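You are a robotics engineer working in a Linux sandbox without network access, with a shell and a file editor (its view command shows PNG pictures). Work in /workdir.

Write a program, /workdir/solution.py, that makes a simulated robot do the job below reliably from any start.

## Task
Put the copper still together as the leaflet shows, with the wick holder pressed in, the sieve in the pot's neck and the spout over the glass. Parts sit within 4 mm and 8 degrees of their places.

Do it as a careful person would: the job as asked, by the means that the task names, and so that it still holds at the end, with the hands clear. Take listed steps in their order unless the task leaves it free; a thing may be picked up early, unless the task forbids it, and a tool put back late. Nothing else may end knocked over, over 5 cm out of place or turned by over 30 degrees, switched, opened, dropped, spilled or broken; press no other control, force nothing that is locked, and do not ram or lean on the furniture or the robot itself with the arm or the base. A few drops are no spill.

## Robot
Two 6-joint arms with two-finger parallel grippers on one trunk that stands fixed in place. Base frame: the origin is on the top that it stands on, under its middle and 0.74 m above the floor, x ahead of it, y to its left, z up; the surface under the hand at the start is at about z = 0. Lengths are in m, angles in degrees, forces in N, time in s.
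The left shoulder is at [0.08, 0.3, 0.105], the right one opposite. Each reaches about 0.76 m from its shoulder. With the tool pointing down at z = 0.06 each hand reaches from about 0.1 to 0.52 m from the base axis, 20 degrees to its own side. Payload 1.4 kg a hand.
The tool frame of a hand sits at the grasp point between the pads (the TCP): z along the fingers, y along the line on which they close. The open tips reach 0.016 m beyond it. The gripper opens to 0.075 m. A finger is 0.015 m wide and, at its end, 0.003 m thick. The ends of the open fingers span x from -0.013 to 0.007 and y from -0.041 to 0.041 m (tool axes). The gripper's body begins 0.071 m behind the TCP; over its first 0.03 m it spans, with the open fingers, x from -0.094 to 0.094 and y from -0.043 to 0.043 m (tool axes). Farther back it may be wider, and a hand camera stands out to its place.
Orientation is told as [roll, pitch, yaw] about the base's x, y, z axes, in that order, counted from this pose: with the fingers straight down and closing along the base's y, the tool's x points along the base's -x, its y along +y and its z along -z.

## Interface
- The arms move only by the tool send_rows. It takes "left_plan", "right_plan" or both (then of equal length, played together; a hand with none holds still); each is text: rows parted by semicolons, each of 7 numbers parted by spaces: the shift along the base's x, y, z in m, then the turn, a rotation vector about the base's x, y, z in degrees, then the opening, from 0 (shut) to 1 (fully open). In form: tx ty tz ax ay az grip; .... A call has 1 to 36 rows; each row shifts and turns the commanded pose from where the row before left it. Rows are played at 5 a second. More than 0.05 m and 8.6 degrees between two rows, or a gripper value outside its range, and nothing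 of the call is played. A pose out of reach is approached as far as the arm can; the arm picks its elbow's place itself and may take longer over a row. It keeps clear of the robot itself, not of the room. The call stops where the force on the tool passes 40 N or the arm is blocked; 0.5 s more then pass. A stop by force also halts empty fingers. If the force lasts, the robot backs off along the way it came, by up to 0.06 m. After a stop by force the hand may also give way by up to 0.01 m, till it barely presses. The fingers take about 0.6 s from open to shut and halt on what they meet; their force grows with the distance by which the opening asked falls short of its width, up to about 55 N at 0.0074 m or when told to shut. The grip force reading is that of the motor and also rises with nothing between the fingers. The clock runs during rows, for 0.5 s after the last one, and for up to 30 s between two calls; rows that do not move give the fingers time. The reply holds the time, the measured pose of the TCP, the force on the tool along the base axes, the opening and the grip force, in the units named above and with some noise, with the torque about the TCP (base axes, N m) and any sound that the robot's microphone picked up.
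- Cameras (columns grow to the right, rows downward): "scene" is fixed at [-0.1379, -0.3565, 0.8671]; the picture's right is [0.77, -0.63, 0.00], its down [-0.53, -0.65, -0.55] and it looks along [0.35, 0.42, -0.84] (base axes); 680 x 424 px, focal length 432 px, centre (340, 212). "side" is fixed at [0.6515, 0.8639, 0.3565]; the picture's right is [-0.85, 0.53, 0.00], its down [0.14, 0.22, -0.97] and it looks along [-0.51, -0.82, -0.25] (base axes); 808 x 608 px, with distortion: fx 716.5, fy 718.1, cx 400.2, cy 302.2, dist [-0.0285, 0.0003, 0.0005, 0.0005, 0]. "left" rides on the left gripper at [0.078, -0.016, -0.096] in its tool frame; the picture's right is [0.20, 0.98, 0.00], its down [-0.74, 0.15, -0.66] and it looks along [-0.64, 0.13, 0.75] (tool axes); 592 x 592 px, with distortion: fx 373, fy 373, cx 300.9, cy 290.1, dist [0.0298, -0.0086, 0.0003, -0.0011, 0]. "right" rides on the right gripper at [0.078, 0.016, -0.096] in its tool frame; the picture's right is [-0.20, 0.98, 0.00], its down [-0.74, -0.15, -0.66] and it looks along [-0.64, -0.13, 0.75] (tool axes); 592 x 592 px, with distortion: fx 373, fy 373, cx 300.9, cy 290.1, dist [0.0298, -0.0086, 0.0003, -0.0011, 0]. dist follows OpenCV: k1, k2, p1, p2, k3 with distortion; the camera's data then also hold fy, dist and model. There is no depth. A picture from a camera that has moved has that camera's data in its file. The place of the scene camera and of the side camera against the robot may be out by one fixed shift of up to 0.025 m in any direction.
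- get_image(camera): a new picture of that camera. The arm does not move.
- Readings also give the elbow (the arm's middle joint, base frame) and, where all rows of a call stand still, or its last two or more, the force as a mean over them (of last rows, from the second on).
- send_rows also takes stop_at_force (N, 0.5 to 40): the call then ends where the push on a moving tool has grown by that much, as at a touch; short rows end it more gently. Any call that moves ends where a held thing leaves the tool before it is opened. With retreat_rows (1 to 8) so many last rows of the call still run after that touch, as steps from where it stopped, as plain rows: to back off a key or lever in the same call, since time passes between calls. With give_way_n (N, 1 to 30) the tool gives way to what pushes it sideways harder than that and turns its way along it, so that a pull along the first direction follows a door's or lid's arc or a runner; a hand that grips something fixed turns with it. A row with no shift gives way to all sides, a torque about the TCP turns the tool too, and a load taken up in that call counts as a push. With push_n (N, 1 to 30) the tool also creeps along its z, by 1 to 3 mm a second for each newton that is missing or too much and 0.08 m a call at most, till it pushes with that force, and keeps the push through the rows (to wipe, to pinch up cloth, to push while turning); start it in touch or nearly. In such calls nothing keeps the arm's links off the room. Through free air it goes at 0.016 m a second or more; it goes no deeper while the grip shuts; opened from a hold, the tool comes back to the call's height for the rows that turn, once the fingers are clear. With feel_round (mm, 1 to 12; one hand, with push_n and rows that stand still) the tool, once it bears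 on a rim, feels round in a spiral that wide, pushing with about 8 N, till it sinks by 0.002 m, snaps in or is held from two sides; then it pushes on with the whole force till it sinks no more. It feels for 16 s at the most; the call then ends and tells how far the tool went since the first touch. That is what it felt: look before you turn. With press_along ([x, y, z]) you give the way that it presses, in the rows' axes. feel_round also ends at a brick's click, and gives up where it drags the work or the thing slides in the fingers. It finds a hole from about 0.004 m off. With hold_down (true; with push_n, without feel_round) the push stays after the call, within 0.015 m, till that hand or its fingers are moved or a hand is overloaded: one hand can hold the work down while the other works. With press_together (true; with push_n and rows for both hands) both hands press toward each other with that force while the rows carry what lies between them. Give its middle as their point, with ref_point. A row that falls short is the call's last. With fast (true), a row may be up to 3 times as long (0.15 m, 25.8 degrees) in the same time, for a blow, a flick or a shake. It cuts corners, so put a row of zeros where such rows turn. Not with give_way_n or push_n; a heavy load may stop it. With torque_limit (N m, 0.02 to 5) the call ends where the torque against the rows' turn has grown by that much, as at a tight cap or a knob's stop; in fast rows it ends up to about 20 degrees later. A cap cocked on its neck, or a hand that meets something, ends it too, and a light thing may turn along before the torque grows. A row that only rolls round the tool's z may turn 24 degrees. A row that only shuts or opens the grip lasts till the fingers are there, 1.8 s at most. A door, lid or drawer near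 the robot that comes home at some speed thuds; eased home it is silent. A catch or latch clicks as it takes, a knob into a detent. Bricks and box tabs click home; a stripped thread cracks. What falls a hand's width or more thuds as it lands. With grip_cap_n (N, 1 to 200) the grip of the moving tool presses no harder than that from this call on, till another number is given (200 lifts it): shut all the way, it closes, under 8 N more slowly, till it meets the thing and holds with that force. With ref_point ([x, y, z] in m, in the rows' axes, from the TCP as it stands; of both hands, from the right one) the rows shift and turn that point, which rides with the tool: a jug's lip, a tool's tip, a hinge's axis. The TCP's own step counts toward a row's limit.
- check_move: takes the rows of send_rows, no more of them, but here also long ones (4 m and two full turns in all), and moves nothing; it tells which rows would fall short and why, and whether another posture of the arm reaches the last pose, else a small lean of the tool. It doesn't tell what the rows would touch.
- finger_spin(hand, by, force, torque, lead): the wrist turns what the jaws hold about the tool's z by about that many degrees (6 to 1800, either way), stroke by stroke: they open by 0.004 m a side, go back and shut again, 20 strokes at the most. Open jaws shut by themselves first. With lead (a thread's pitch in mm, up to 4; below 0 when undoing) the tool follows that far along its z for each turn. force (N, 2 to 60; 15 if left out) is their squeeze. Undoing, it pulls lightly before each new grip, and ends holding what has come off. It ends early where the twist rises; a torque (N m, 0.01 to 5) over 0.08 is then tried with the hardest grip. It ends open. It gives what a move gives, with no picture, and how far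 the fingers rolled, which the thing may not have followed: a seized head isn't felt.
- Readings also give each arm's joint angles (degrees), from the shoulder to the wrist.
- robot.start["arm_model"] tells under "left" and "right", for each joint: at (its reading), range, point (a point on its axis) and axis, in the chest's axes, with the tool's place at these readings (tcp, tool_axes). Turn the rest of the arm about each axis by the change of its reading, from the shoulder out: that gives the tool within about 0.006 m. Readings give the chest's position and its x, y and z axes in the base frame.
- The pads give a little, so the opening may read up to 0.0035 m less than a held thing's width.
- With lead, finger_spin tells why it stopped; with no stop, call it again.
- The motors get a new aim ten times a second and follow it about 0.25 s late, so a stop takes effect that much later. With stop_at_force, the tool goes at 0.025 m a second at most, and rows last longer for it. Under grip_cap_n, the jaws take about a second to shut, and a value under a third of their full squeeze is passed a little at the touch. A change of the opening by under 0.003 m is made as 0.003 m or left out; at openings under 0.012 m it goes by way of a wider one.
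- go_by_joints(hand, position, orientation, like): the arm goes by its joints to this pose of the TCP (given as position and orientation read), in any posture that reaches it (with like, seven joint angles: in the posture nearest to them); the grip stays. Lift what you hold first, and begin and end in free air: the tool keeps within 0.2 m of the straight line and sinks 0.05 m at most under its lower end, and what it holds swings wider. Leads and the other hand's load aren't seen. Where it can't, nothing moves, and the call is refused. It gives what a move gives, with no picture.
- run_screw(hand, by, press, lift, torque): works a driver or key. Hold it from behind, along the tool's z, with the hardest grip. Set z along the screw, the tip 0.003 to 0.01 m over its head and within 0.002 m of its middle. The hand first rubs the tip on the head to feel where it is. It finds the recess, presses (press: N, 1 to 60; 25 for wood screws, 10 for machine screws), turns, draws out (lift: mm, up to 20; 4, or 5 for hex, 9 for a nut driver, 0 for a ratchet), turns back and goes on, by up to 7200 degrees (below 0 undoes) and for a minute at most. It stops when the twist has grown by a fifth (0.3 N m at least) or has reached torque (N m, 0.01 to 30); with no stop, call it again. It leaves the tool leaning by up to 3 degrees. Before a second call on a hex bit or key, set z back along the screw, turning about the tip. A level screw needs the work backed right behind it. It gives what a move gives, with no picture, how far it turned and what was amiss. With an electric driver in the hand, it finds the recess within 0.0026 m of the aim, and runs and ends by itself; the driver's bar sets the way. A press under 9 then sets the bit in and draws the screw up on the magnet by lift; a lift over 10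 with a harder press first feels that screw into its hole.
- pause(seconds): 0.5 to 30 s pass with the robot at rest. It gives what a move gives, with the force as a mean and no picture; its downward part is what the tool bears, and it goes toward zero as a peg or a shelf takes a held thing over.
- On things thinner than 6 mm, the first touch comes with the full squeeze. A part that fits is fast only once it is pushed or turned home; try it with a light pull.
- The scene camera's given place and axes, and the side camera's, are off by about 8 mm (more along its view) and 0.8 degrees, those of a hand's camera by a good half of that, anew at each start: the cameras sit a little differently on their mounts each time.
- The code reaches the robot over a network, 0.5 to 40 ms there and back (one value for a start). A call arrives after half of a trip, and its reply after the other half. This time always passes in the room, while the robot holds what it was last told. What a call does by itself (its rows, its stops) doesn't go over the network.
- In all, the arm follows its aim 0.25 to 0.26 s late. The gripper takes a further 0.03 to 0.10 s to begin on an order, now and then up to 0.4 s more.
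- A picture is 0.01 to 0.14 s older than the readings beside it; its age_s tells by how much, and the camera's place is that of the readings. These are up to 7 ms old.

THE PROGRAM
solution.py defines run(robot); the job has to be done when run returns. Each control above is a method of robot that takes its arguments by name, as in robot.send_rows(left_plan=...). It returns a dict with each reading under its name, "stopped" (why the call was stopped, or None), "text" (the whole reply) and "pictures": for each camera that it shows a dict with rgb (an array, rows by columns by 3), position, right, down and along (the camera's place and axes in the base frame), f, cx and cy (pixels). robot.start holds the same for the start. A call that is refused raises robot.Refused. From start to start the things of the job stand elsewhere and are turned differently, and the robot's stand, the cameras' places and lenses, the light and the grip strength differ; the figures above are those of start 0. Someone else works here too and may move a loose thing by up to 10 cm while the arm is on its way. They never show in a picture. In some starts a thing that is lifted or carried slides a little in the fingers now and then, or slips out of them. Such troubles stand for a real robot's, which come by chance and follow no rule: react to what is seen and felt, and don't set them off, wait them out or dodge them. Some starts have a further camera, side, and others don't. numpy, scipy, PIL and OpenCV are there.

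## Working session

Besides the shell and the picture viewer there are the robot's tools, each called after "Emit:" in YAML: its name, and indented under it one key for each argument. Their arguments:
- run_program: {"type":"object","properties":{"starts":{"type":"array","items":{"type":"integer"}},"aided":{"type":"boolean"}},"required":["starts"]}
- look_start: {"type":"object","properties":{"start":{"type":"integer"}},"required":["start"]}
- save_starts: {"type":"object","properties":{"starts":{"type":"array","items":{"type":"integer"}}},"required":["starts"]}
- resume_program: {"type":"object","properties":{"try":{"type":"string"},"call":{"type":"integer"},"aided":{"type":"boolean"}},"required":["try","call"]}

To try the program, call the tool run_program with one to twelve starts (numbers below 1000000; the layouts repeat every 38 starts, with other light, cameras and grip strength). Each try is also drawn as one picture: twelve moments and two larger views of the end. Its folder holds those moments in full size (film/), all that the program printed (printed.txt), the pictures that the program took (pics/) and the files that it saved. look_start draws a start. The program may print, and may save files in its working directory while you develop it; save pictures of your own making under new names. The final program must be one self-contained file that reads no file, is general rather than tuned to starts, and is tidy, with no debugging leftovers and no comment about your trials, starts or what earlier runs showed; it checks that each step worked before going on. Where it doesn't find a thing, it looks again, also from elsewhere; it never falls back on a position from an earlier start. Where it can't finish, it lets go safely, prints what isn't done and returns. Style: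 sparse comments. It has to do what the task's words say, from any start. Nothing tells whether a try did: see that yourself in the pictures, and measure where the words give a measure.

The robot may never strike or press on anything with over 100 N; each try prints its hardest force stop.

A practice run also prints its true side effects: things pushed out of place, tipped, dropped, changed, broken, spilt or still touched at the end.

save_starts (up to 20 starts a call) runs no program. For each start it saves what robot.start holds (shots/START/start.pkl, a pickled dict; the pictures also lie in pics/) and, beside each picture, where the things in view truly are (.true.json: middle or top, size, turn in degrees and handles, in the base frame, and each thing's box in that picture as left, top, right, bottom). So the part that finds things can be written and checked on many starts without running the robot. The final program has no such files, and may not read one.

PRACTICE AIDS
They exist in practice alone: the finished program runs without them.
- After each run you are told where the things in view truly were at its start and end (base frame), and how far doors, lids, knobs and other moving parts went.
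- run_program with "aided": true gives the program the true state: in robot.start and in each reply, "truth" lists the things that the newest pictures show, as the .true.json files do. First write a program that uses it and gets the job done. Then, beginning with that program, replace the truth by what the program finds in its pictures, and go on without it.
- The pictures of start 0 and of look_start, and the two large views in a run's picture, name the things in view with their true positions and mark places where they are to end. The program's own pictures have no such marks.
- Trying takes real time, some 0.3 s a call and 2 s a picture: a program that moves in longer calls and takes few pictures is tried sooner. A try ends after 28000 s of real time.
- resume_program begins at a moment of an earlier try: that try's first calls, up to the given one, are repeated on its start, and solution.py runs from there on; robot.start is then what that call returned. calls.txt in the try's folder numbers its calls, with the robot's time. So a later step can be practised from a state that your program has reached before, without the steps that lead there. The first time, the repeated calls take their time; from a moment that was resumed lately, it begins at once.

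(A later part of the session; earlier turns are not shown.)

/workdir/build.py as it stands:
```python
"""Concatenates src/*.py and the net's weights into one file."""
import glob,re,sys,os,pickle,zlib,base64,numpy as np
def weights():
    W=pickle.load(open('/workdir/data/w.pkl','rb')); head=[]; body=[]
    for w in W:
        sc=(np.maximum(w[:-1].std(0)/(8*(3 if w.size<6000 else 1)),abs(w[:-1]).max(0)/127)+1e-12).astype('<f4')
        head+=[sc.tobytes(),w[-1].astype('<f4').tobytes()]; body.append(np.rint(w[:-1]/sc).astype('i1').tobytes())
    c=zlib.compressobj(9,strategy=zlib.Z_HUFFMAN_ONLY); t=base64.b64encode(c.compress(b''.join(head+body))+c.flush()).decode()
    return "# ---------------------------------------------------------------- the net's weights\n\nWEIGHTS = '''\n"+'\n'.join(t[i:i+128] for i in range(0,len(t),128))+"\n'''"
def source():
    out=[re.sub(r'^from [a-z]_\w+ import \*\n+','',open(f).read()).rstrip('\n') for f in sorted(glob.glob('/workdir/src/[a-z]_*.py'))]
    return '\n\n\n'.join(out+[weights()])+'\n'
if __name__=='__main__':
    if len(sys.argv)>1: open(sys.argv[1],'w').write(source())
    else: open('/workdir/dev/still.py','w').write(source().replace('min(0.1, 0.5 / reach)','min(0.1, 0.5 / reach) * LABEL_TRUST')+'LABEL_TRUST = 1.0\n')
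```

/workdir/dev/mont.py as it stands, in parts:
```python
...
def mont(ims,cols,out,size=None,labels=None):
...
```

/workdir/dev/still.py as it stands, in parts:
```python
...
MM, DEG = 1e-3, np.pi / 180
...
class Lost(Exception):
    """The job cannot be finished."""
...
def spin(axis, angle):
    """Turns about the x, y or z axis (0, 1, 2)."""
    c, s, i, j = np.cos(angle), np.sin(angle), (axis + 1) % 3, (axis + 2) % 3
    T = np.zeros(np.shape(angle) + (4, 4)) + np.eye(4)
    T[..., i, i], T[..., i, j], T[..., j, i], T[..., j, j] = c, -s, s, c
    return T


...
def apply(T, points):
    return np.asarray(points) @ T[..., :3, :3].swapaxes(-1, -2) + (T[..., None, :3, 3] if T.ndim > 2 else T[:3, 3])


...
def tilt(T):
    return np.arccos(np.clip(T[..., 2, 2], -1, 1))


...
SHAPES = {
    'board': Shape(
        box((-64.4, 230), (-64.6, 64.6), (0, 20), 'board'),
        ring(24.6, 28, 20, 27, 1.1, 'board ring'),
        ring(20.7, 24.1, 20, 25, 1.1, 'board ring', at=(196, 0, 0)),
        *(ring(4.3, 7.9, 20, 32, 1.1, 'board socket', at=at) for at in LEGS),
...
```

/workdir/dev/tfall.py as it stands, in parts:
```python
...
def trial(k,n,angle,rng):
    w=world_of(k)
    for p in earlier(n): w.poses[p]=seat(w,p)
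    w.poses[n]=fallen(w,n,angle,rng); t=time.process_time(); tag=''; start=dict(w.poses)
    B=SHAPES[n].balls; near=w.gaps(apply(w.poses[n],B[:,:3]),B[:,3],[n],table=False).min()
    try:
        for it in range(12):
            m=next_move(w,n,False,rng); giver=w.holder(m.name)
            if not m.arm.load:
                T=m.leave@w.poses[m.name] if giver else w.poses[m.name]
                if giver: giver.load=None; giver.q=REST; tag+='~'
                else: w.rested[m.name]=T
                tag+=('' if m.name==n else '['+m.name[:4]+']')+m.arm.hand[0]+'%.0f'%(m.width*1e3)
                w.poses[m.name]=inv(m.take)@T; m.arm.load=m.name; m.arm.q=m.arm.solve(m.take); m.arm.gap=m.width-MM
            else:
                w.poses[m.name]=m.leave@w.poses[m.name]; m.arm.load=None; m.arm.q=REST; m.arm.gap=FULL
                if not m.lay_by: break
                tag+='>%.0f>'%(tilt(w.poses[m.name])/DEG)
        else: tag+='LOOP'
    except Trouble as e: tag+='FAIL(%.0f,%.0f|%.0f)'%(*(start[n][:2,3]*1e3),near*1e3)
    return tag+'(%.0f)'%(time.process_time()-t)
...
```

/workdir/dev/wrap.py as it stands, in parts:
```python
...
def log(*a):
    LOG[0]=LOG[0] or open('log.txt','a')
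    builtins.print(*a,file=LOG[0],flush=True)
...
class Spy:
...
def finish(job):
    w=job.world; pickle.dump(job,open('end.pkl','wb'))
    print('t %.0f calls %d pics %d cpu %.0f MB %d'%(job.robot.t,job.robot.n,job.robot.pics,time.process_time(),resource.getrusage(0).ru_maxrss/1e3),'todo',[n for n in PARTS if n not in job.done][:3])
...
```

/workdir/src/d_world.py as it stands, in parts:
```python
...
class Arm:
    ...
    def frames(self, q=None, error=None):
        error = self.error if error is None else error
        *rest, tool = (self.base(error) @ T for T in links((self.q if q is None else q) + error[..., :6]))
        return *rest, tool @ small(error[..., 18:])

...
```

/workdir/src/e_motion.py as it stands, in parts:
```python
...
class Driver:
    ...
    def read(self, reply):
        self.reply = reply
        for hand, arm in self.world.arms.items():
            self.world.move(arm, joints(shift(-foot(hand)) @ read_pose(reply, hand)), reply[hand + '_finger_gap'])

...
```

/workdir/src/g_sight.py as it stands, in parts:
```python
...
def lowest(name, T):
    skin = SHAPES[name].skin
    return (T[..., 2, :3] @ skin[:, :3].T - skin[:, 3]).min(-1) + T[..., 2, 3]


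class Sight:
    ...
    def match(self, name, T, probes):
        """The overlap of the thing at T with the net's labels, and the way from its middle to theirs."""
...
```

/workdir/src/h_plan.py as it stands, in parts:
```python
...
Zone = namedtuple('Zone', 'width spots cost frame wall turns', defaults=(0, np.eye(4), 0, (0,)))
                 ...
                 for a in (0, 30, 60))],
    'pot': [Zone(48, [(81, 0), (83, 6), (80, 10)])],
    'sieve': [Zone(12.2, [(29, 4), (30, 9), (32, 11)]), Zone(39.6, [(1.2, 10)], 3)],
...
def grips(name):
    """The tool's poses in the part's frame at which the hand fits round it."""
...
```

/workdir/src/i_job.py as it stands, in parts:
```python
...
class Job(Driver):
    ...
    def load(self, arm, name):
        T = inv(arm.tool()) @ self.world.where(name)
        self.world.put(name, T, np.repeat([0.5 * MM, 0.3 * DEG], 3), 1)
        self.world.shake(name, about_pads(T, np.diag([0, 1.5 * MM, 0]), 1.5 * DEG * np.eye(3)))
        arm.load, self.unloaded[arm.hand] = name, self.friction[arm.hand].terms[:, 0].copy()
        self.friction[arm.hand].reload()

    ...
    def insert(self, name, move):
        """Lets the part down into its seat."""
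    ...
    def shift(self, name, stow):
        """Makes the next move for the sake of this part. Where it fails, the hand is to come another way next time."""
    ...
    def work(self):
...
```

```bash
cd /workdir/dev; cat tplan.py | head -30; sed -i 's/m=next_move(w,n,False,rng); giver=w.holder(m.name)/m=next_move(w,n,False,rng)\n            if m is None: raise Trouble()\n            giver=w.holder(m.name)/' tfall.py; cd ..; python3 build.py; cd dev; export OPENBLAS_NUM_THREADS=1; (timeout 200 python3 tfall.py 1 24 pot > ../tmp/f1.txt 2>&1 &  timeout 200 python3 tfall.py 2 10 dome burner pail > ../tmp/f2.txt 2>&1; wait); cat ../tmp/f1.txt ../tmp/f2.txt
```

```text
import os,sys; os.environ.setdefault('OPENBLAS_NUM_THREADS','1')
from truth import *
import pickle,time,still
def world_of(k):
    w=World(); w.poses=dict(pickle.load(open('/workdir/data/poses.pkl','rb'))[k%38])
    for a in w.arms.values(): a.q=REST
    return w
def simulate(w,names,out):
    for n in PARTS:
        if n in names:
            tag=n[:4]+':'; t=time.time()
            try:
                for it in range(7):
                    m=next_move(w,n,{p:[] for p in PARTS}); T=w.where(m.name); G=inv(T)@m.take
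                    tag+=('' if m.name==n else '['+m.name[:4]+']')+m.arm.hand[0]+'%.0f'%(m.width*1e3)+('!' if m.gap<min(FULL,max(m.width,.01)+.012) else '')
                    w.poses[m.name]=m.leave@inv(G)
                    if not m.lay_by: break
                    tag+='>'
            except Trouble as e: tag+='FAIL'
            if any(c in tag for c in'>F!'): out.append(tag+'(%.0fs)'%(time.time()-t))
        w.poses[n]=seat(w,n)
if __name__=='__main__':
  for a in sys.argv[1:]:
    k,_,names=a.partition(','); w=world_of(int(k)); out=[]; simulate(w,[p for p in PARTS if p.startswith(names)],out)
    print(int(k)%38,' '.join(out),flush=True)
pot 118 l48(0) l48(0) l48~r48(3) l48(0) l48(0) l48(0) FAIL(427,252|16)(0) FAIL(-37,174|17)(0) l48~r48(3) l48(0) l48(0) l48(0) l48(0) l48(0) l48(0) l48(0) FAIL(433,221|40)(0) l48~r48(3) l48(0) r48(0) l48(0) r48(0) l48(0) l48(0)
dome 108 l59~r19(2) l19(0) l19(0) l19(0) l19(0) l59~r19(2) l19(0) l19(0) l19(0) l19(0)
burner 137 r48~l48(3) l48~r48(3) l48~r48(3) l48~r48(3) l48~r48(3) l48~r48(3) l48~r48(3) l48~r48(2) l48~r48>0>l48(4) l48~r48(3)
burner 180 r48~l48(3) FAIL(-4,296|5)(0) l48~r48(3) r48~l48(3) l48~r48(3) r48~l48(3) l48~r48(3) l48~r48(2) l48~r48(3) l48~r48(3)
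burner 90 r48(0) l48~r48(3) l48(1) r48(1) l48~r48(3) l48(1) l48~r48(3) l48~r48(2) l48(1) r48~l48(2)
pail 89 r71~l4>0>r4(9) r71(0) r71(0) r71~l4>0>r4(9) l71(0) r71>0>r4(2) r71(0) l71~r4(9) r71~l4(8) r71>0>r4(1)
```

```bash
cd /workdir; cp -r src keep/src_v2; python3 - <<'E'
import re
p='src/h_plan.py'; s=open(p).read()
s=s.replace("'pot': [Zone(48, [(81, 0), (83, 6), (80, 10)])],","'pot': [Zone(48, [(81, 0), (83, 6), (80, 10)]), Zone(71.2, [(3, 13), (2.5, 13)], 10)],")
open(p,'w').write(s)
E
python3 build.py; cd dev; export OPENBLAS_NUM_THREADS=1; cat > t30.py <<'E'
from tfall import *
g=grips('pot'); k=g.widths>.06
print(k.sum(),[(round(tilt(f)/DEG),np.round(f[:3,3]*1e3,1).tolist(),round(c,1)) for f,c in zip(g.frames[k],g.costs[k])])
import tfall
def at(w,n,angle,rng):
    R=spin(2,YAW)@spin(1,angle*DEG); return shift([*(np.array([.596,.372,0])-apply(R,SHAPES[n].centre))[:2],-lowest(n,R)])@R
tfall.fallen=at
for y in range(0,360,30):
    YAW=y*DEG; print(y,trial(1038,'pot',118,np.random.default_rng(0)),end='; ',flush=True)
E
(timeout 200 python3 tfall.py 1 24 pot > ../tmp/f1.txt 2>&1 &  timeout 200 python3 t30.py > ../tmp/f2.txt 2>&1; wait); cat ../tmp/f1.txt ../tmp/f2.txt
```

```text
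pot 118 l48(0) l48(0) l48~r48(3) l48(0) l48(0) l48(0) FAIL(427,252|16)(0) FAIL(-37,174|17)(0) l48~r48(3) l48(0) l48(0) l48(0) l48(0) l48(0) l48(0) l48(0) l71~r48(2) l48~r48(3) l71~r48(2) l48(0) l48(0) r48(0) r48(0) l48(0)
1 [(0, [-0.0, 0.0, -10.5], np.float64(12.1))]
0 l71~r48(2); 30 l71~r48(2); 60 l71~r48(2); 90 l48(0); 120 l48(0); 150 l48(0); 180 l48(0); 210 l48(0); 240 l48(0); 270 l48(0); 300 l48~r48(3); 330 l71~r48(2); 
```

```bash
cd /workdir; cat > dev/t31.py <<'E'
from wrap import *
class J(Logged):
    def advance(s,name):
        if name=='sieve': raise Lost('harness stops here')
        return super().advance(name)
def run(robot):
    spy=Spy(robot); job=J(spy); job.pressed=True
    try: job.work()
    except Exception: log(traceback.format_exc()); print(traceback.format_exc()[-400:])
    finish(job)
E
cat > solution.py <<'E'
import sys; sys.path.insert(0,'/workdir/dev')
from t31 import run
E
```

```text
(no output)
```

Emit:
resume_program:
  try: "060_start1038"
  call: 202
  aided: true

```text
start 1038: the program ran to its end; ended at 624 s after 165 calls; force stops 0; side effects: none; picture: runs/061_start1038/film.png
truly, at the start (base frame, m): spirit burner middle [0.197, -0.01, 0.015], turned -177.0 degrees; iron trivet middle [0.467, 0.034, 0.034], turned 169.0 degrees; copper pot middle [0.5, 0.312, 0.045], turned 146.0 degrees; herb sieve middle [0.225, 0.22, 0.019], turned 134.0 degrees; copper column middle [0.348, 0.31, 0.029], turned 78.0 degrees; copper onion dome middle [0.477, 0.162, 0.037], turned -30.0 degrees; small glass middle [0.148, -0.24, 0.02], turned -111.0 degrees; copper cooling pail middle [0.377, -0.443, 0.045], turned 74.0 degrees; copper coil middle [0.211, -0.467, 0.024], turned -95.0 degrees; swan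 neck pipe middle [0.47, -0.335, 0.077], turned -90.0 degrees; round thermometer middle [0.332, -0.222, 0.015], turned 88.0 degrees; wick holder middle [0.179, -0.307, 0.011], turned 140.0 degrees; leaflet middle [0.649, -0.05, 0.133], turned -90.0 degrees
truly, at the end (base frame, m): spirit burner middle [0.33, 0.026, 0.035], turned -11.0 degrees; iron trivet middle [0.33, 0.025, 0.054], turned 150.0 degrees; copper pot middle [0.33, 0.025, 0.125], turned -44.0 degrees; herb sieve middle [0.225, 0.22, 0.019], turned 134.0 degrees; copper column middle [0.348, 0.31, 0.029], turned 78.0 degrees; copper onion dome middle [0.477, 0.162, 0.037], turned -30.0 degrees; small glass middle [0.148, -0.24, 0.02], turned -111.0 degrees; copper cooling pail middle [0.377, -0.443, 0.045], turned 74.0 degrees; copper coil middle [0.211, -0.467, 0.024], turned -95.0 degrees; swan neck pipe middle [0.47, -0.335, 0.077], turned -90.0 degrees; round thermometer middle [0.332, -0.222, 0.015], turned 88.0 degrees; wick holder middle [0.33, 0.026, 0.055], turned -150.0 degrees
t 624 calls 165 pics 67 cpu 50 MB 263 todo ['sieve', 'column', 'dome']
```

```bash
cd /workdir; cp keep/v2.py solution.py; grep -n "ADVANCE pot" -m1 runs/061_start1038/log.txt; awk '/ADVANCE pot/{f=1} f' runs/061_start1038/log.txt | cut -c1-200 | head -70; ls runs/061_start1038/pics/*.png | tail -22 | xargs -n1 basename | tr '\n' ' '
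```

```text
65:ADVANCE pot call 113 t 538 cpu 43
ADVANCE pot call 113 t 538 cpu 43
  plan pot left w 71 gap 75 d 13 lay lean 61 84 1.1s
  pick pot 
  pic 55 c116 l 0.4s pot:0.77/18744 | triv[-14.9  -2.4  -0.1]/0.1(0.0) pot[-15.7  -1.1   0.4]/119.0(118.0)
  pic 56 c118 l 0.3s pot:0.62/29471 | triv[-14.9  -2.4  -0. ]/0.1(0.0) pot[-15.4  -1.2   0.3]/119.0(118.0)
  pic 57 c122 l 0.2s pot:0.64/40513 | triv[-14.9  -2.4  -0. ]/0.1(0.0) pot[-15.5  -1.1   0.3]/118.9(118.0)
  pic 58 c126 l 0.2s pot:0.61/41334 | triv[-14.9  -2.4  -0. ]/0.1(0.0) pot[-16.   -1.2   4.1]/120.7(121.0)
ADVANCE pot call 126 t 561 cpu 45
  plan pot right w 48 gap 62 d 0 lay lean 59 71 1.0s
  pick pot 
  pic 59 c131 l 0.4s pot:0.72/40933 triv:0.00/0 ther:0.29/429 | triv[-14.9  -2.4  -0.1]/0.1(0.0) pot[-16.7  -1.2  -0. ]/109.4(109.0)
  pic 60 c133 r 0.5s glas:0.30/312 pot:0.75/29353 triv:0.00/0 ther:0.48/714 | triv[-14.9  -2.4  -0.1]/0.1(0.0) pot[-15.6  -1.5  -0.6]/109.6(109.0)
  pic 61 c135 r 0.4s pot:0.74/49714 triv:0.00/0 | triv[-14.9  -2.4  -0.1]/0.1(0.0) pot[-15.5  -2.4  -0.6]/109.6(109.0)
  pic 62 c138 r 0.4s pot:0.82/80824 triv:0.00/0 | triv[-14.9  -2.4  -0.1]/0.1(0.0) pot[-16.5  -2.3  -0.6]/109.6(109.0)
  pic 63 c145 r 0.4s pot:0.83/92460 triv:0.00/0 | triv[-14.9  -2.4  -0.1]/0.1(0.0) pot[-16.6  -2.   -0.3]/108.7(109.0)
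ADVANCE pot call 145 t 591 cpu 49
  plan pot right w 48 gap 62 d 0 seat lean None 68 0.0s
  insert pot 
  pic 64 c149 r 0.3s dome:0.49/810 pot:0.80/90099 triv:0.58/812 | triv[-14.9  -2.4  -0.1]/0.1(0.0) pot[-15.4  -2.   -1.3]/2.3(2.0)
  pic 65 c151 r 0.3s boar:0.01/1173 pot:0.78/90736 triv:0.51/421 | triv[-14.9  -2.4  -0.1]/0.1(0.0) pot[-14.2  -4.1   0.4]/0.2(0.0)
  pic 66 c160 r 0.3s boar:0.03/611 dome:0.46/925 pot:0.78/89698 triv:0.62/1970 | triv[-14.9  -2.4  -0.1]/0.1(0.0) pot[-14.5  -3.1  -1.1]/0.3(0.0)
  release right  
  pic 67 c163 r 0.3s pipe:0.42/126 pot:0.87/47965 triv:0.58/496 | triv[-15.9  -2.4  -0.1]/0.1(0.0) pot[-15.1  -2.3  -0.6]/0.6(0.0)
ADVANCE pot call 163 t 619 cpu 50
!! harness stops here
!! not in place: sieve, column, dome, glass, pail, coil, pipe, thermometer
341_right.png 344_right.png 346_left.png 348_left.png 350_left.png 352_left.png 354_left.png 356_right.png 358_left.png 362_left.png 364_left.png 368_left.png 372_left.png 377_left.png 380_right.png 382_right.png 385_right.png 392_right.png 396_right.png 398_right.png 408_right.png 411_right.png 
```

```bash
cd /workdir/dev; export OPENBLAS_NUM_THREADS=1; (timeout 280 python3 tfall.py 5 24 wick sieve dome coil thermometer pipe > ../tmp/f1.txt 2>&1 &  timeout 280 python3 tfall.py 6 16 trivet column glass pail > ../tmp/f2.txt 2>&1; wait); cat ../tmp/f1.txt ../tmp/f2.txt | python3 -c "
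import sys
for l in sys.stdin:
    t=l.split(); print(t[0],t[1],len(t)-2,[x for x in t[2:] if 'FAIL' in x or 'LOOP' in x])"
```

```text
wick 90 24 ['FAIL(356,-92|2)(1)']
trivet 68 16 []
trivet 180 16 []
column 90 16 ['l48>0>r48>0>r48>0>r48>0>r48>0>r48>0>LOOP(5)']
column 180 16 []
glass 90 16 []
```

View /workdir/runs/060_start1044/film.png

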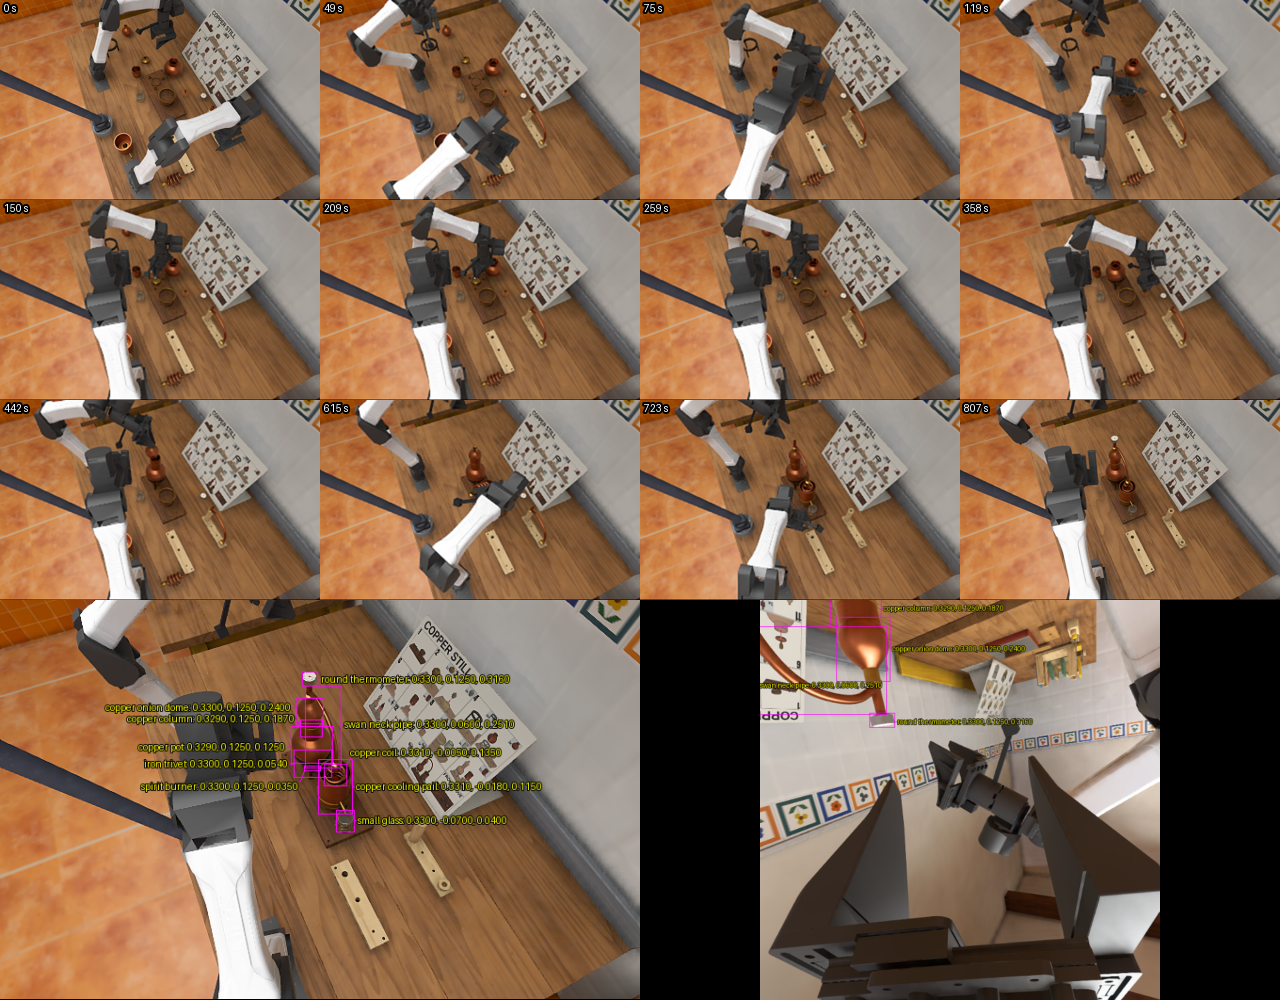

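```bash
cd /workdir; awk '$2>120 && $2<285 {printf "%s:%s%s ", $1,$2,($4=="get_image"?"*":"")}' runs/060_start1044/calls.txt; echo; python3 - <<'E'
import glob,sys
sys.path.insert(0,'dev'); import mont,cv2
d='runs/060_start1044'
C=[l.split() for l in open(d+'/calls.txt')]; G=[c for c in C if c[3]=='get_image']
F=sorted(glob.glob(d+'/pics/*.png'),key=lambda f:int(f.split('/')[-1].split('_')[0])); F=[f for f in F if not f.split('/')[-1].startswith('000')]
print(len(G),len(F))
S=[(g,f) for g,f in zip(G,F) if 135<float(g[1])<275]
print([(g[0],g[1],f[-13:]) for g,f in S])
mont.mont([cv2.imread(f)[::-1,::-1][130:500,110:480] for g,f in S][:24],6,'tmp/b1044.jpg',290,[g[1] for g,f in S])
E
```

```text
69:122.3 70:122.3* 71:124.1 72:124.1* 73:125.4 74:126.3 75:128.0 76:129.4 77:129.4* 78:131.1 79:132.8 80:134.1 81:135.8 82:135.9* 83:142.6 84:146.1 85:146.1* 86:148.3 87:148.3* 88:150.2 89:151.3 90:152.4 91:153.5 92:154.7 93:155.8 94:156.9 95:158.3 96:159.6 97:160.9 98:162.3 99:163.1 100:164.5 101:165.8 102:167.1 103:168.4 104:169.8 105:171.1 106:172.4 107:175.6 108:178.1 109:178.1* 110:180.0 111:180.0* 112:182.1 113:182.2* 114:183.7 115:184.8 116:185.9 117:187.1 118:188.2 119:189.3 120:190.5 121:191.8 122:193.1 123:194.4 124:195.8 125:197.1 126:198.4 127:199.4 128:200.7 129:202.0 130:203.4 131:204.7 132:206.0 133:209.1 134:211.7 135:211.7* 136:213.2 137:213.2* 138:215.2 139:215.2* 140:216.8 141:217.9 142:219.0 143:220.2 144:221.1 145:222.0 146:222.9 147:224.3 148:225.6 149:226.9 150:228.3 151:229.6 152:230.5 153:231.8 154:233.1 155:234.5 156:235.8 157:237.1 158:238.2 159:240.7 160:242.8 161:242.9* 162:245.4 163:245.4* 164:247.4 165:247.4* 166:249.1 167:250.1 168:251.0 169:252.4 170:253.7 171:255.0 172:256.4 173:257.7 174:259.0 175:260.3 176:261.7 177:263.0 178:265.9 179:267.9 180:267.9*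 181:272.2 182:272.3* 183:273.6 184:273.6* 185:275.0 186:276.1 187:277.2 188:279.0 189:279.0* 190:280.4 191:281.3 192:282.2 193:283.1 194:284.3 
143 143
[('82', '135.9', '100_right.png'), ('85', '146.1', '/104_left.png'), ('87', '148.3', '/106_left.png'), ('109', '178.1', '/132_left.png'), ('111', '180.0', '/134_left.png'), ('113', '182.2', '/136_left.png'), ('135', '211.7', '/161_left.png'), ('137', '213.2', '/163_left.png'), ('139', '215.2', '/165_left.png'), ('161', '242.9', '/189_left.png'), ('163', '245.4', '/192_left.png'), ('165', '247.4', '/194_left.png'), ('180', '267.9', '/210_left.png'), ('182', '272.3', '/212_left.png'), ('184', '273.6', '/215_left.png')]
```

View /workdir/tmp/b1044.jpg

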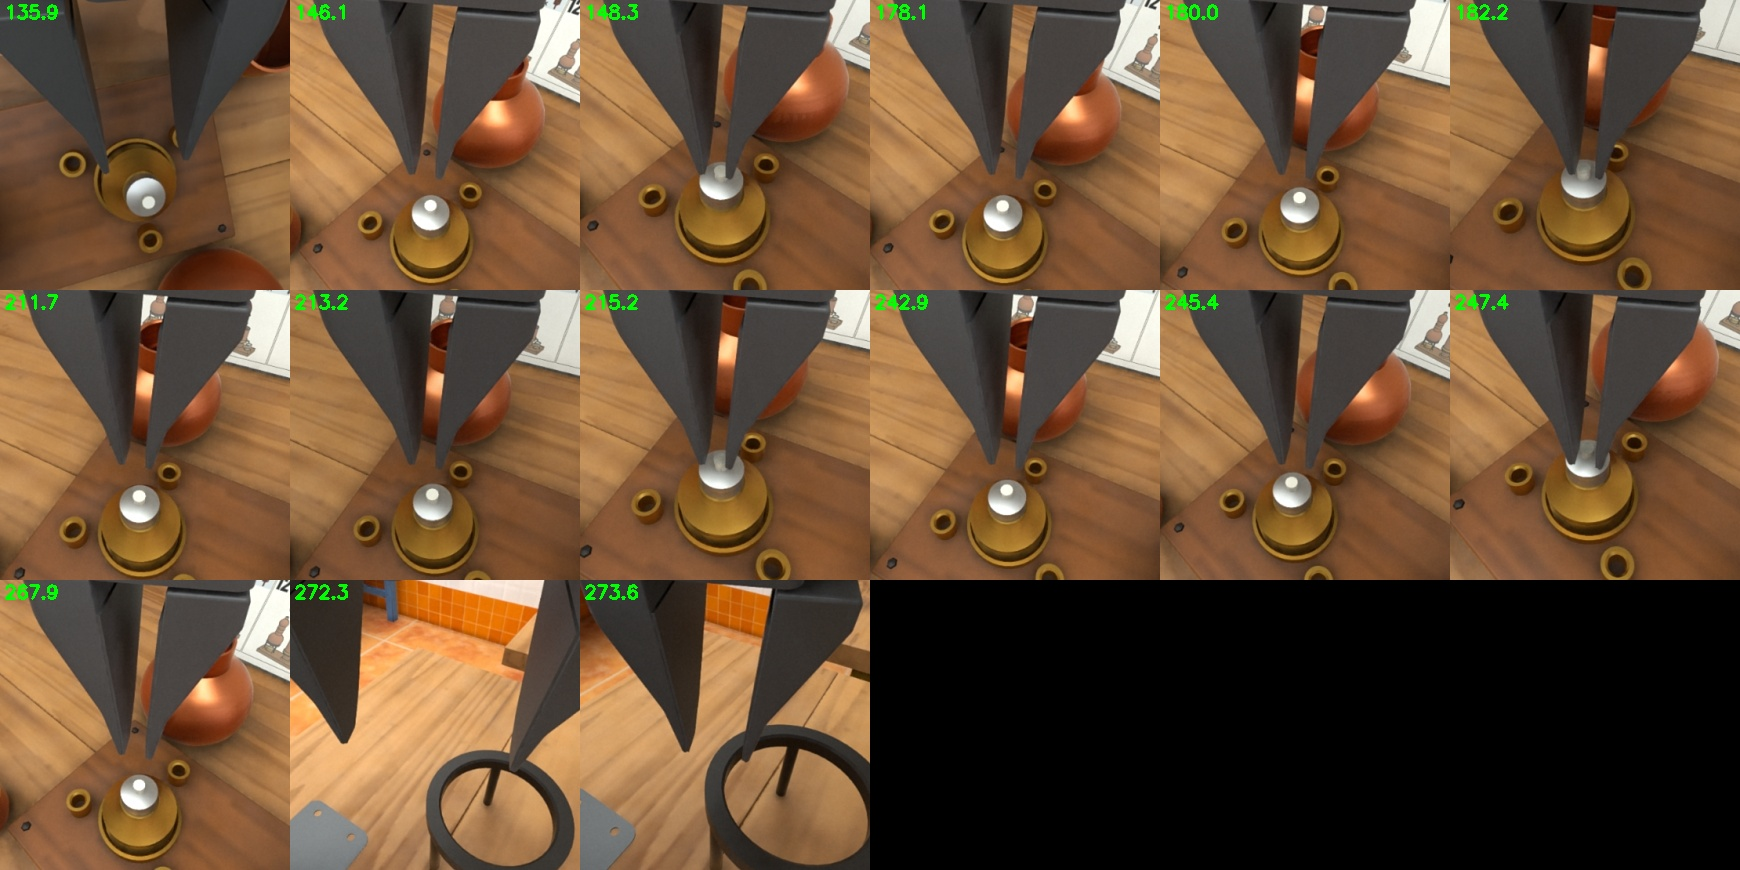

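```bash
cd /workdir; grep -h "STOP" runs/*/log.txt | sed 's/[0-9.-]\+/N/g' | sort | uniq -c | sort -rn | head; cat > dev/t32.py <<'E'
from wrap import *
class J(Logged):
    def advance(s,name):
        if name=='trivet': raise Lost('harness stops here')
        return super().advance(name)
def run(robot):
    spy=Spy(robot); job=J(spy)
    try: job.work()
    except Exception: log(traceback.format_exc()); print(traceback.format_exc()[-400:])
    finish(job)
E
cat > solution.py <<'E'
import sys; sys.path.insert(0,'/workdir/dev')
from t32 import run
E
cd dev; cat > t33.py <<'E'
from tfall import *
import faulthandler; faulthandler.dump_traceback_later(150,exit=True)
rng=np.random.default_rng(5)
for _ in range(24):
    k=rng.integers(38); print(k,end=' ',flush=True); print(trial(k,'sieve',113,rng),flush=True)
E
OPENBLAS_NUM_THREADS=1 nohup python3 t33.py > ../tmp/f3.txt 2>&1 &
```

```text
     27    STOP stopped in row N (left hand): the held thing left the tool; the commanded pose is now the measured one
     16    STOP stopped in row N (right hand): the force on the tool changed by as much as was asked; the commanded pose now lies on the row's line, as far along as the tool got
     11    STOP stopped in row N (right hand): the held thing left the tool; the commanded pose is now the measured one
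      8    STOP stopped in row N (right hand): the force on the tool passed its limit at N N (the readings are from after the stop); the commanded pose is now the measured one
      3    STOP stopped in row N (left hand): the force on the tool passed its limit at N N (the readings are from after the stop); the commanded pose is now the measured one
      1    STOP stopped in row N (left hand): the arm was blocked; the commanded pose is now the measured one
      1    STOP stopped in row N (left hand): the arm was blocked (upper arm on something outside); the commanded pose is now the measured one
```

Emit:
run_program:
  starts: [1044]
  aided: true

```text
start 1044: the program ran to its end; ended at 167 s after 103 calls; force stops 0; side effects: none; picture: runs/062_start1044/film.png
truly, at the start (base frame, m): spirit burner middle [0.337, 0.293, 0.015], turned 80.0 degrees; iron trivet middle [0.178, 0.442, 0.034], turned -99.0 degrees; copper pot middle [0.447, 0.163, 0.045], turned -148.0 degrees; herb sieve middle [0.444, 0.007, 0.019], turned -168.0 degrees; copper column middle [0.256, 0.221, 0.029], turned -161.0 degrees; copper onion dome middle [0.313, 0.539, 0.037], turned 108.0 degrees; small glass middle [0.218, 0.072, 0.02], turned 58.0 degrees; copper cooling pail middle [0.065, -0.149, 0.045], turned -80.0 degrees; copper coil middle [0.203, -0.355, 0.024], turned -94.0 degrees; swan neck pipe middle [0.47, -0.235, 0.077], turned -90.0 degrees; round thermometer middle [0.512, -0.057, 0.016], turned 159.0 degrees; wick holder middle [0.309, -0.242, 0.014], turned -8.0 degrees; leaflet middle [0.649, 0.05, 0.133], turned -90.0 degrees
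truly, at the end (base frame, m): spirit burner middle [0.331, 0.125, 0.035], turned 14.0 degrees; iron trivet middle [0.178, 0.442, 0.034], turned -99.0 degrees; copper pot middle [0.447, 0.163, 0.045], turned -148.0 degrees; herb sieve middle [0.444, 0.007, 0.019], turned -168.0 degrees; copper column middle [0.256, 0.221, 0.029], turned -161.0 degrees; copper onion dome middle [0.313, 0.539, 0.037], turned 108.0 degrees; small glass middle [0.218, 0.072, 0.02], turned 58.0 degrees; copper cooling pail middle [0.065, -0.149, 0.045], turned -80.0 degrees; copper coil middle [0.203, -0.355, 0.024], turned -94.0 degrees; swan neck pipe middle [0.47, -0.235, 0.077], turned -90.0 degrees; round thermometer middle [0.512, -0.057, 0.016], turned 159.0 degrees; wick holder middle [0.331, 0.125, 0.055], turned 176.0 degrees
t 167 calls 103 pics 31 cpu 18 MB 191 todo ['trivet', 'pot', 'sieve']
```

```bash
cd /workdir; cp keep/v2.py solution.py; tail -22 runs/062_start1044/trace.txt | cut -c1-200; tail -12 runs/062_start1044/log.txt | cut -c1-200; cat tmp/f3.txt | tr '\n' ';' | cut -c1-2500
```

```text
77 r 4 cmd [ 1.3 -0.7 -0.  -0.3 -1.  -0.1] at [337.8 115.4  57.6] [  4.2  49.8 174.9] F [-0.4 -1.4  1.3] gap 20.5
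79 r 5 cmd [ 0.1  0.5 -1.   0.2 -0.  -0. ] at [338.  116.2  57.6] [  3.9  49.9 174.6] F [ 1.1 -0.1  0.7] gap 20.5
80 r 6 cmd [-0.1  0.1 -3.2 -0.1  0.1  0.1] at [338.3 116.5  57.3] [  4.   50.4 174.7] F [0.  0.7 2. ] gap 20.5
81 r 3 cmd [0. 0. 0. 0. 0. 0.] at [338.7 116.6  57.3] [  3.7  50.5 174.4] F [-0.3 -0.7  0.8] gap 35.4
82 r 6 cmd [-35.3   6.5  46.7   1.8  -1.1  -0.5] at [303.4 119.6  79.5] [  4.8  50.4 174.9] F [-0.3  0.1  0.5] gap 35.4
84 r 29 cmd [-149.7 -162.8  298.6  121.2   59.   -41.9] at [155.9 -38.9 387.5] [  0.1 -60.7  69.7] F [ 0.  -1.  -1.2] gap 35.4
85 l 15 cmd [  44.3  -17.3 -270.7    6.3   67.    59.8] at [331.8 121.2 123.5] [-0.8 -0.9 34.4] F [-1.6  0.3 -0.1] gap 9.7
87 l 6 cmd [  1.9  -2.4 -31.9  -1.4  -0.5   0.3] at [332.6 122.3  90.1] [-1.  -0.8 34.8] F [ 1.5 -0.4  1.2] gap 9.7
89 l 4 cmd [ -0.   -0.6 -10.6  -0.    0.2   0. ] at [333.  122.4  81.8] [-1.3 -1.  34.8] F [-0.1  0.   0.9] gap 9.7
90 l 2 cmd [-3.6  1.1  0.1  0.4  0.9 -0.1] at [331.9 123.2  81.6] [-1.  -0.8 34.9] F [-0.5 -0.2  0.6] gap 9.7
91 l 2 cmd [ 2.6 -3.6 -0.2 -0.5 -0.8 -0.3] at [331.4 121.   80.3] [-1.  -0.4 34.8] F [-0.8  0.5  0.1] gap 9.7
92 l 2 cmd [ 1.8  2.4  6.   0.2 -1.5  0. ] at [332.3 121.7  80.6] [-1.1 -0.6 35. ] F [ 1.1 -1.2  0.7] gap 9.7
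93 l 4 cmd [ -0.  -0. -13.  -0.   0.  -0.] at [332.4 121.5  79.7] [-1.6 -0.9 35. ] F [ 2.  -1.3  8.2] gap 9.7
94 l 4 cmd [  0.6  -0.1 -13.    0.   -0.    0. ] at [331.9 121.2  78.9] [-2.6 -1.2 35. ] F [ 2.  -0.3 14.1] gap 9.7
95 l 4 cmd [  0.6   0.6 -13.    0.   -0.    0. ] at [331.7 121.3  77.1] [-3.4 -1.1 35. ] F [ 0.9  1.3 19.7] gap 9.7
96 l 4 cmd [-0.1  1.7 -6.4  0.  -0.   0. ] at [331.6 121.5  76.8] [-4.3 -1.1 35. ] F [-1.1  3.1 22.7] gap 9.7
97 l 4 cmd [-1.5  2.9 -4.3  0.  -0.   0. ] at [331.5 122.   76.7] [-5.3 -1.  35.1] F [-1.4  2.2 24.5] gap 9.7
98 l 4 cmd [-1.7  2.3 -3.1  0.  -0.   0. ] at [331.  122.4  76.2] [-6.  -1.  35.1] F [-0.7  2.7 24.9] gap 9.7
99 l 4 cmd [-1.2  2.6 -2.9  0.  -0.   0. ] at [330.  123.3  75.1] [-6.5 -0.4 35.1] F [-0.5  1.1 27.2] gap 9.7
100 l 9 cmd [  3.5 -10.3  52.7   0.5   1.1   0.1] at [333.4 122.3  81.4] [-1.7 -0.5 35. ] F [-0.7  0.8 -0.6] gap 9.7
101 l 7 cmd [-0.5  0.4 51.6 -0.5 -1.1 -0. ] at [332.5 122.  126. ] [-1.3 -0.2 35.2] F [ 0.4  0.6 -1.4] gap 9.7
103 l 15 cmd [-44.   18.5 261.6  -3.4 -67.7 -58.6] at [289.9 140.8 387.3] [  0.2 -60.  -34.7] F [0.5 0.1 0. ] gap 9.7
  pic 27 c78 r 0.4s burn:0.69/3684 wick:0.90/3088 | burn[ 4.6  1.2 -0. ]/0.1(0.0) wick[ 5.1  1.  -0.5]/0.2(1.0)
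  release right  
  pic 28 c83 r 0.5s burn:0.83/5166 wick:0.89/2304 | burn[3.7 0.3 0. ]/0.1(0.0) wick[3.8 0.9 1. ]/0.8(0.0)
ADVANCE wick call 83 t 132 cpu 17
  press wick
  pic 29 c86 l 0.6s burn:0.91/5520 wick:0.91/2111 | burn[3.7 0.3 0.1]/0.1(0.0) wick[ 4.3  0.8 -0.2]/0.3(0.0)
  pic 30 c88 l 0.6s burn:0.92/7505 wick:0.88/2665 | burn[3.8 0.4 0.1]/0.1(0.0) wick[ 4.3  0.7 -0.3]/0.3(0.0)
   SOUND ['heard: snap']
  pic 31 c102 l 0.4s burn:0.88/5455 dome:0.42/137 wick:0.91/2138 | burn[3.9 0.4 0.1]/0.1(0.0) wick[3.9 0.2 0.3]/0.5(0.0)
ADVANCE wick call 102 t 163 cpu 18
!! harness stops here
!! not in place: trivet, pot, sieve, column, dome, glass, pail, coil, pipe, thermometer
25 l40~r12(3);3 l40~r12(3);12 l40~r12(3);13 l40~r12(3);19 l40~r12(3);33 l40~r12(3);9 l40~r12(3);24 l40~r12(3);18 l40~r12(3);17 l40~r12(3);36 l40~r12(3);8 l40~r12(3);4 l40~r12(3);15 l40~r12(3);16 l40~r12(3);33 [colu]r48>0>r40~l12(5);9 l40~r12(3);35 l40~r12(2);26 l40~r12(3);6 l40~r12(3);13 l40~r12(3);10 l40~r12(3);12 FAIL(122,274|8)(0);13 l40~r12(3);
```

```bash
cd /workdir; python3 - <<'E'
import glob,re,pickle,numpy as np
for f in sorted(glob.glob('runs/*/log.txt')):
    L=open(f).read().split('\n'); step=None; n=0
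    for l in L:
        m=re.match(r'  (press|pick|insert|lay|release|inspect|drop) (\w+)',l)
        if m: step=m.group(0); n+=m.group(1)=='press'
        if 'passed its limit' in l: print(f[5:19],step,l[30:110])
    if n>1: print(f[5:19],'presses',n)
print(len(glob.glob('runs/*/log.txt')))
for k in range(27,32):
    l=pickle.load(open('runs/062_start1044/looks/%03d.pkl'%k,'rb')); print(k,[(t['name'],t['centre'],t['tilt']) for t in l['truth'] if 'wick' in t['name']])
E
```

```text
022_start41/lo presses 4
024_start155/l presses 2
025_start202/l   inspect burner ht hand): the force on the tool passed its limit at 40 N (the readings are from 
025_start202/l   inspect burner stopped in row 10 (right hand): the force on the tool passed its limit at 40 N (
025_start202/l   insert burner t hand): the force on the tool passed its limit at 43 N (the readings are from a
025_start202/l   insert burner stopped in row 9 (right hand): the force on the tool passed its limit at 43 N (t
025_start202/l   insert burner t hand): the force on the tool passed its limit at 42 N (the readings are from a
025_start202/l   insert burner stopped in row 4 (right hand): the force on the tool passed its limit at 42 N (t
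025_start202/l   insert burner t hand): the force on the tool passed its limit at 40 N (the readings are from a
025_start202/l   insert burner stopped in row 6 (right hand): the force on the tool passed its limit at 40 N (t
025_start202/l   insert burner t hand): the force on the tool passed its limit at 40 N (the readings are from a
025_start202/l   insert burner stopped in row 6 (right hand): the force on the tool passed its limit at 40 N (t
025_start202/l   insert burner t hand): the force on the tool passed its limit at 41 N (the readings are from a
025_start202/l   insert burner stopped in row 3 (right hand): the force on the tool passed its limit at 41 N (t
025_start202/l   insert burner t hand): the force on the tool passed its limit at 40 N (the readings are from a
025_start202/l   insert burner stopped in row 2 (right hand): the force on the tool passed its limit at 40 N (t
025_start202/l   lay burner ht hand): the force on the tool passed its limit at 52 N (the readings are from 
025_start202/l   lay burner stopped in row 13 (right hand): the force on the tool passed its limit at 52 N (
027_start207/l   pick pot  hand): the force on the tool passed its limit at 77 N (the readings are from af
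027_start207/l   pick pot topped in row 5 (left hand): the force on the tool passed its limit at 77 N (the
027_start207/l   pick pot  hand): the force on the tool passed its limit at 40 N (the readings are from af
027_start207/l   pick pot topped in row 4 (left hand): the force on the tool passed its limit at 40 N (the
034_start232/l   press wick  hand): the force on the tool passed its limit at 40 N (the readings are from af
146
27 [('wick holder', [0.33, 0.124, 0.059], 1)]
28 [('wick holder', [0.331, 0.125, 0.056], 0)]
29 [('wick holder', [0.331, 0.125, 0.056], 0)]
30 [('wick holder', [0.331, 0.125, 0.056], 0)]
31 [('wick holder', [0.331, 0.125, 0.055], 0)]
```

```bash
cd /workdir; grep -n -B4 -A8 "passed its limit" runs/034_start232/log.txt | cut -c1-170; python3 - <<'E'
import glob,re,numpy as np
np.set_printoptions(precision=0,suppress=True,linewidth=200)
rows=[]
for d in sorted(glob.glob('runs/0[3-6]*')):
    try: L=open(d+'/log.txt').read().split('\n'); T={int(l.split()[0]):l for l in open(d+'/trace.txt')}
    except Exception: continue
    for i,l in enumerate(L):
        if l.startswith('  press wick'):
            c=[int(re.search(r' c(\d+)',x).group(1)) for x in L[i:i+12] if x.startswith('  pic')][:3]
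            if len(c)<3: continue
            S=[]
            for n in range(c[1]+1,c[2]):
                if n in T:
                    v=[np.array(x.split(),float) for x in re.findall(r'\[(.*?)\]',T[n])]; S.append((v[0][2],v[3][2],int(T[n].split()[2]),v[2]))
            k=[j for j,s in enumerate(S) if s[0]<-12.5]
            if not k: continue
            P=S[k[0]:-2]; F=np.array([S[k[0]-1][1]]+[p[1] for p in P])
            rows.append((d[5:],len(P),F,any('snap' in x for x in L[i:i+8]),P[0][3]))
print(len(rows),'pushes',np.bincount([r[1] for r in rows]),'snap',sum(r[3] for r in rows))
print('peak',np.sort([r[2].max() for r in rows]))
for r in rows:
    if r[1]>8 or r[2].max()>33 or '232' in r[0]: print(r)
E
```

```text
55-ADVANCE wick call 102 t 185 cpu 29
56-  press wick
57-  pic 33 c104 l 0.5s burn:0.88/5703 wick:0.88/2165 | burn[ 3.9  5.3 -0.1]/0.1(0.0) wick[ 3.   6.2 -0.8]/1.0(0.0)
58-  pic 34 c106 l 0.4s dome:0.36/610 burn:0.92/7911 wick:0.88/2867 | burn[ 3.9  5.3 -0.1]/0.1(0.0) wick[ 3.   6.2 -0.7]/0.8(1.0)
59:   STOP stopped in row 4 (left hand): the force on the tool passed its limit at 40 N (the readings are from after the stop); the commanded pose is now the measured one
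60-   SOUND ['heard: snap']
61-  pic 35 c128 l 0.4s dome:0.43/234 burn:0.82/6129 wick:0.87/2294 | burn[ 2.9  7.3 -0.1]/0.1(0.0) wick[ 3.3  6.1 -0.6]/0.1(0.0)
62-ADVANCE wick call 128 t 222 cpu 31
63-ADVANCE trivet call 128 t 222 cpu 31
64-  plan trivet left w 10 gap 24 d 3 seat lean 7 8 0.1s
65-  pick trivet 
66-  pic 36 c130 l 0.3s boar:0.93/34172 glas:0.25/141 triv:0.88/15006 | triv[ 2.9  6.  -0.1]/0.0(0.0)
67-  pic 37 c132 l 0.5s boar:0.90/42237 pot:0.04/155 triv:0.89/20864 burn:0.28/608 | triv[ 2.9  6.  -0.1]/0.0(0.0)Traceback (most recent call last):
  File "<stdin>", line 9, in <module>
AttributeError: 'NoneType' object has no attribute 'group'
```

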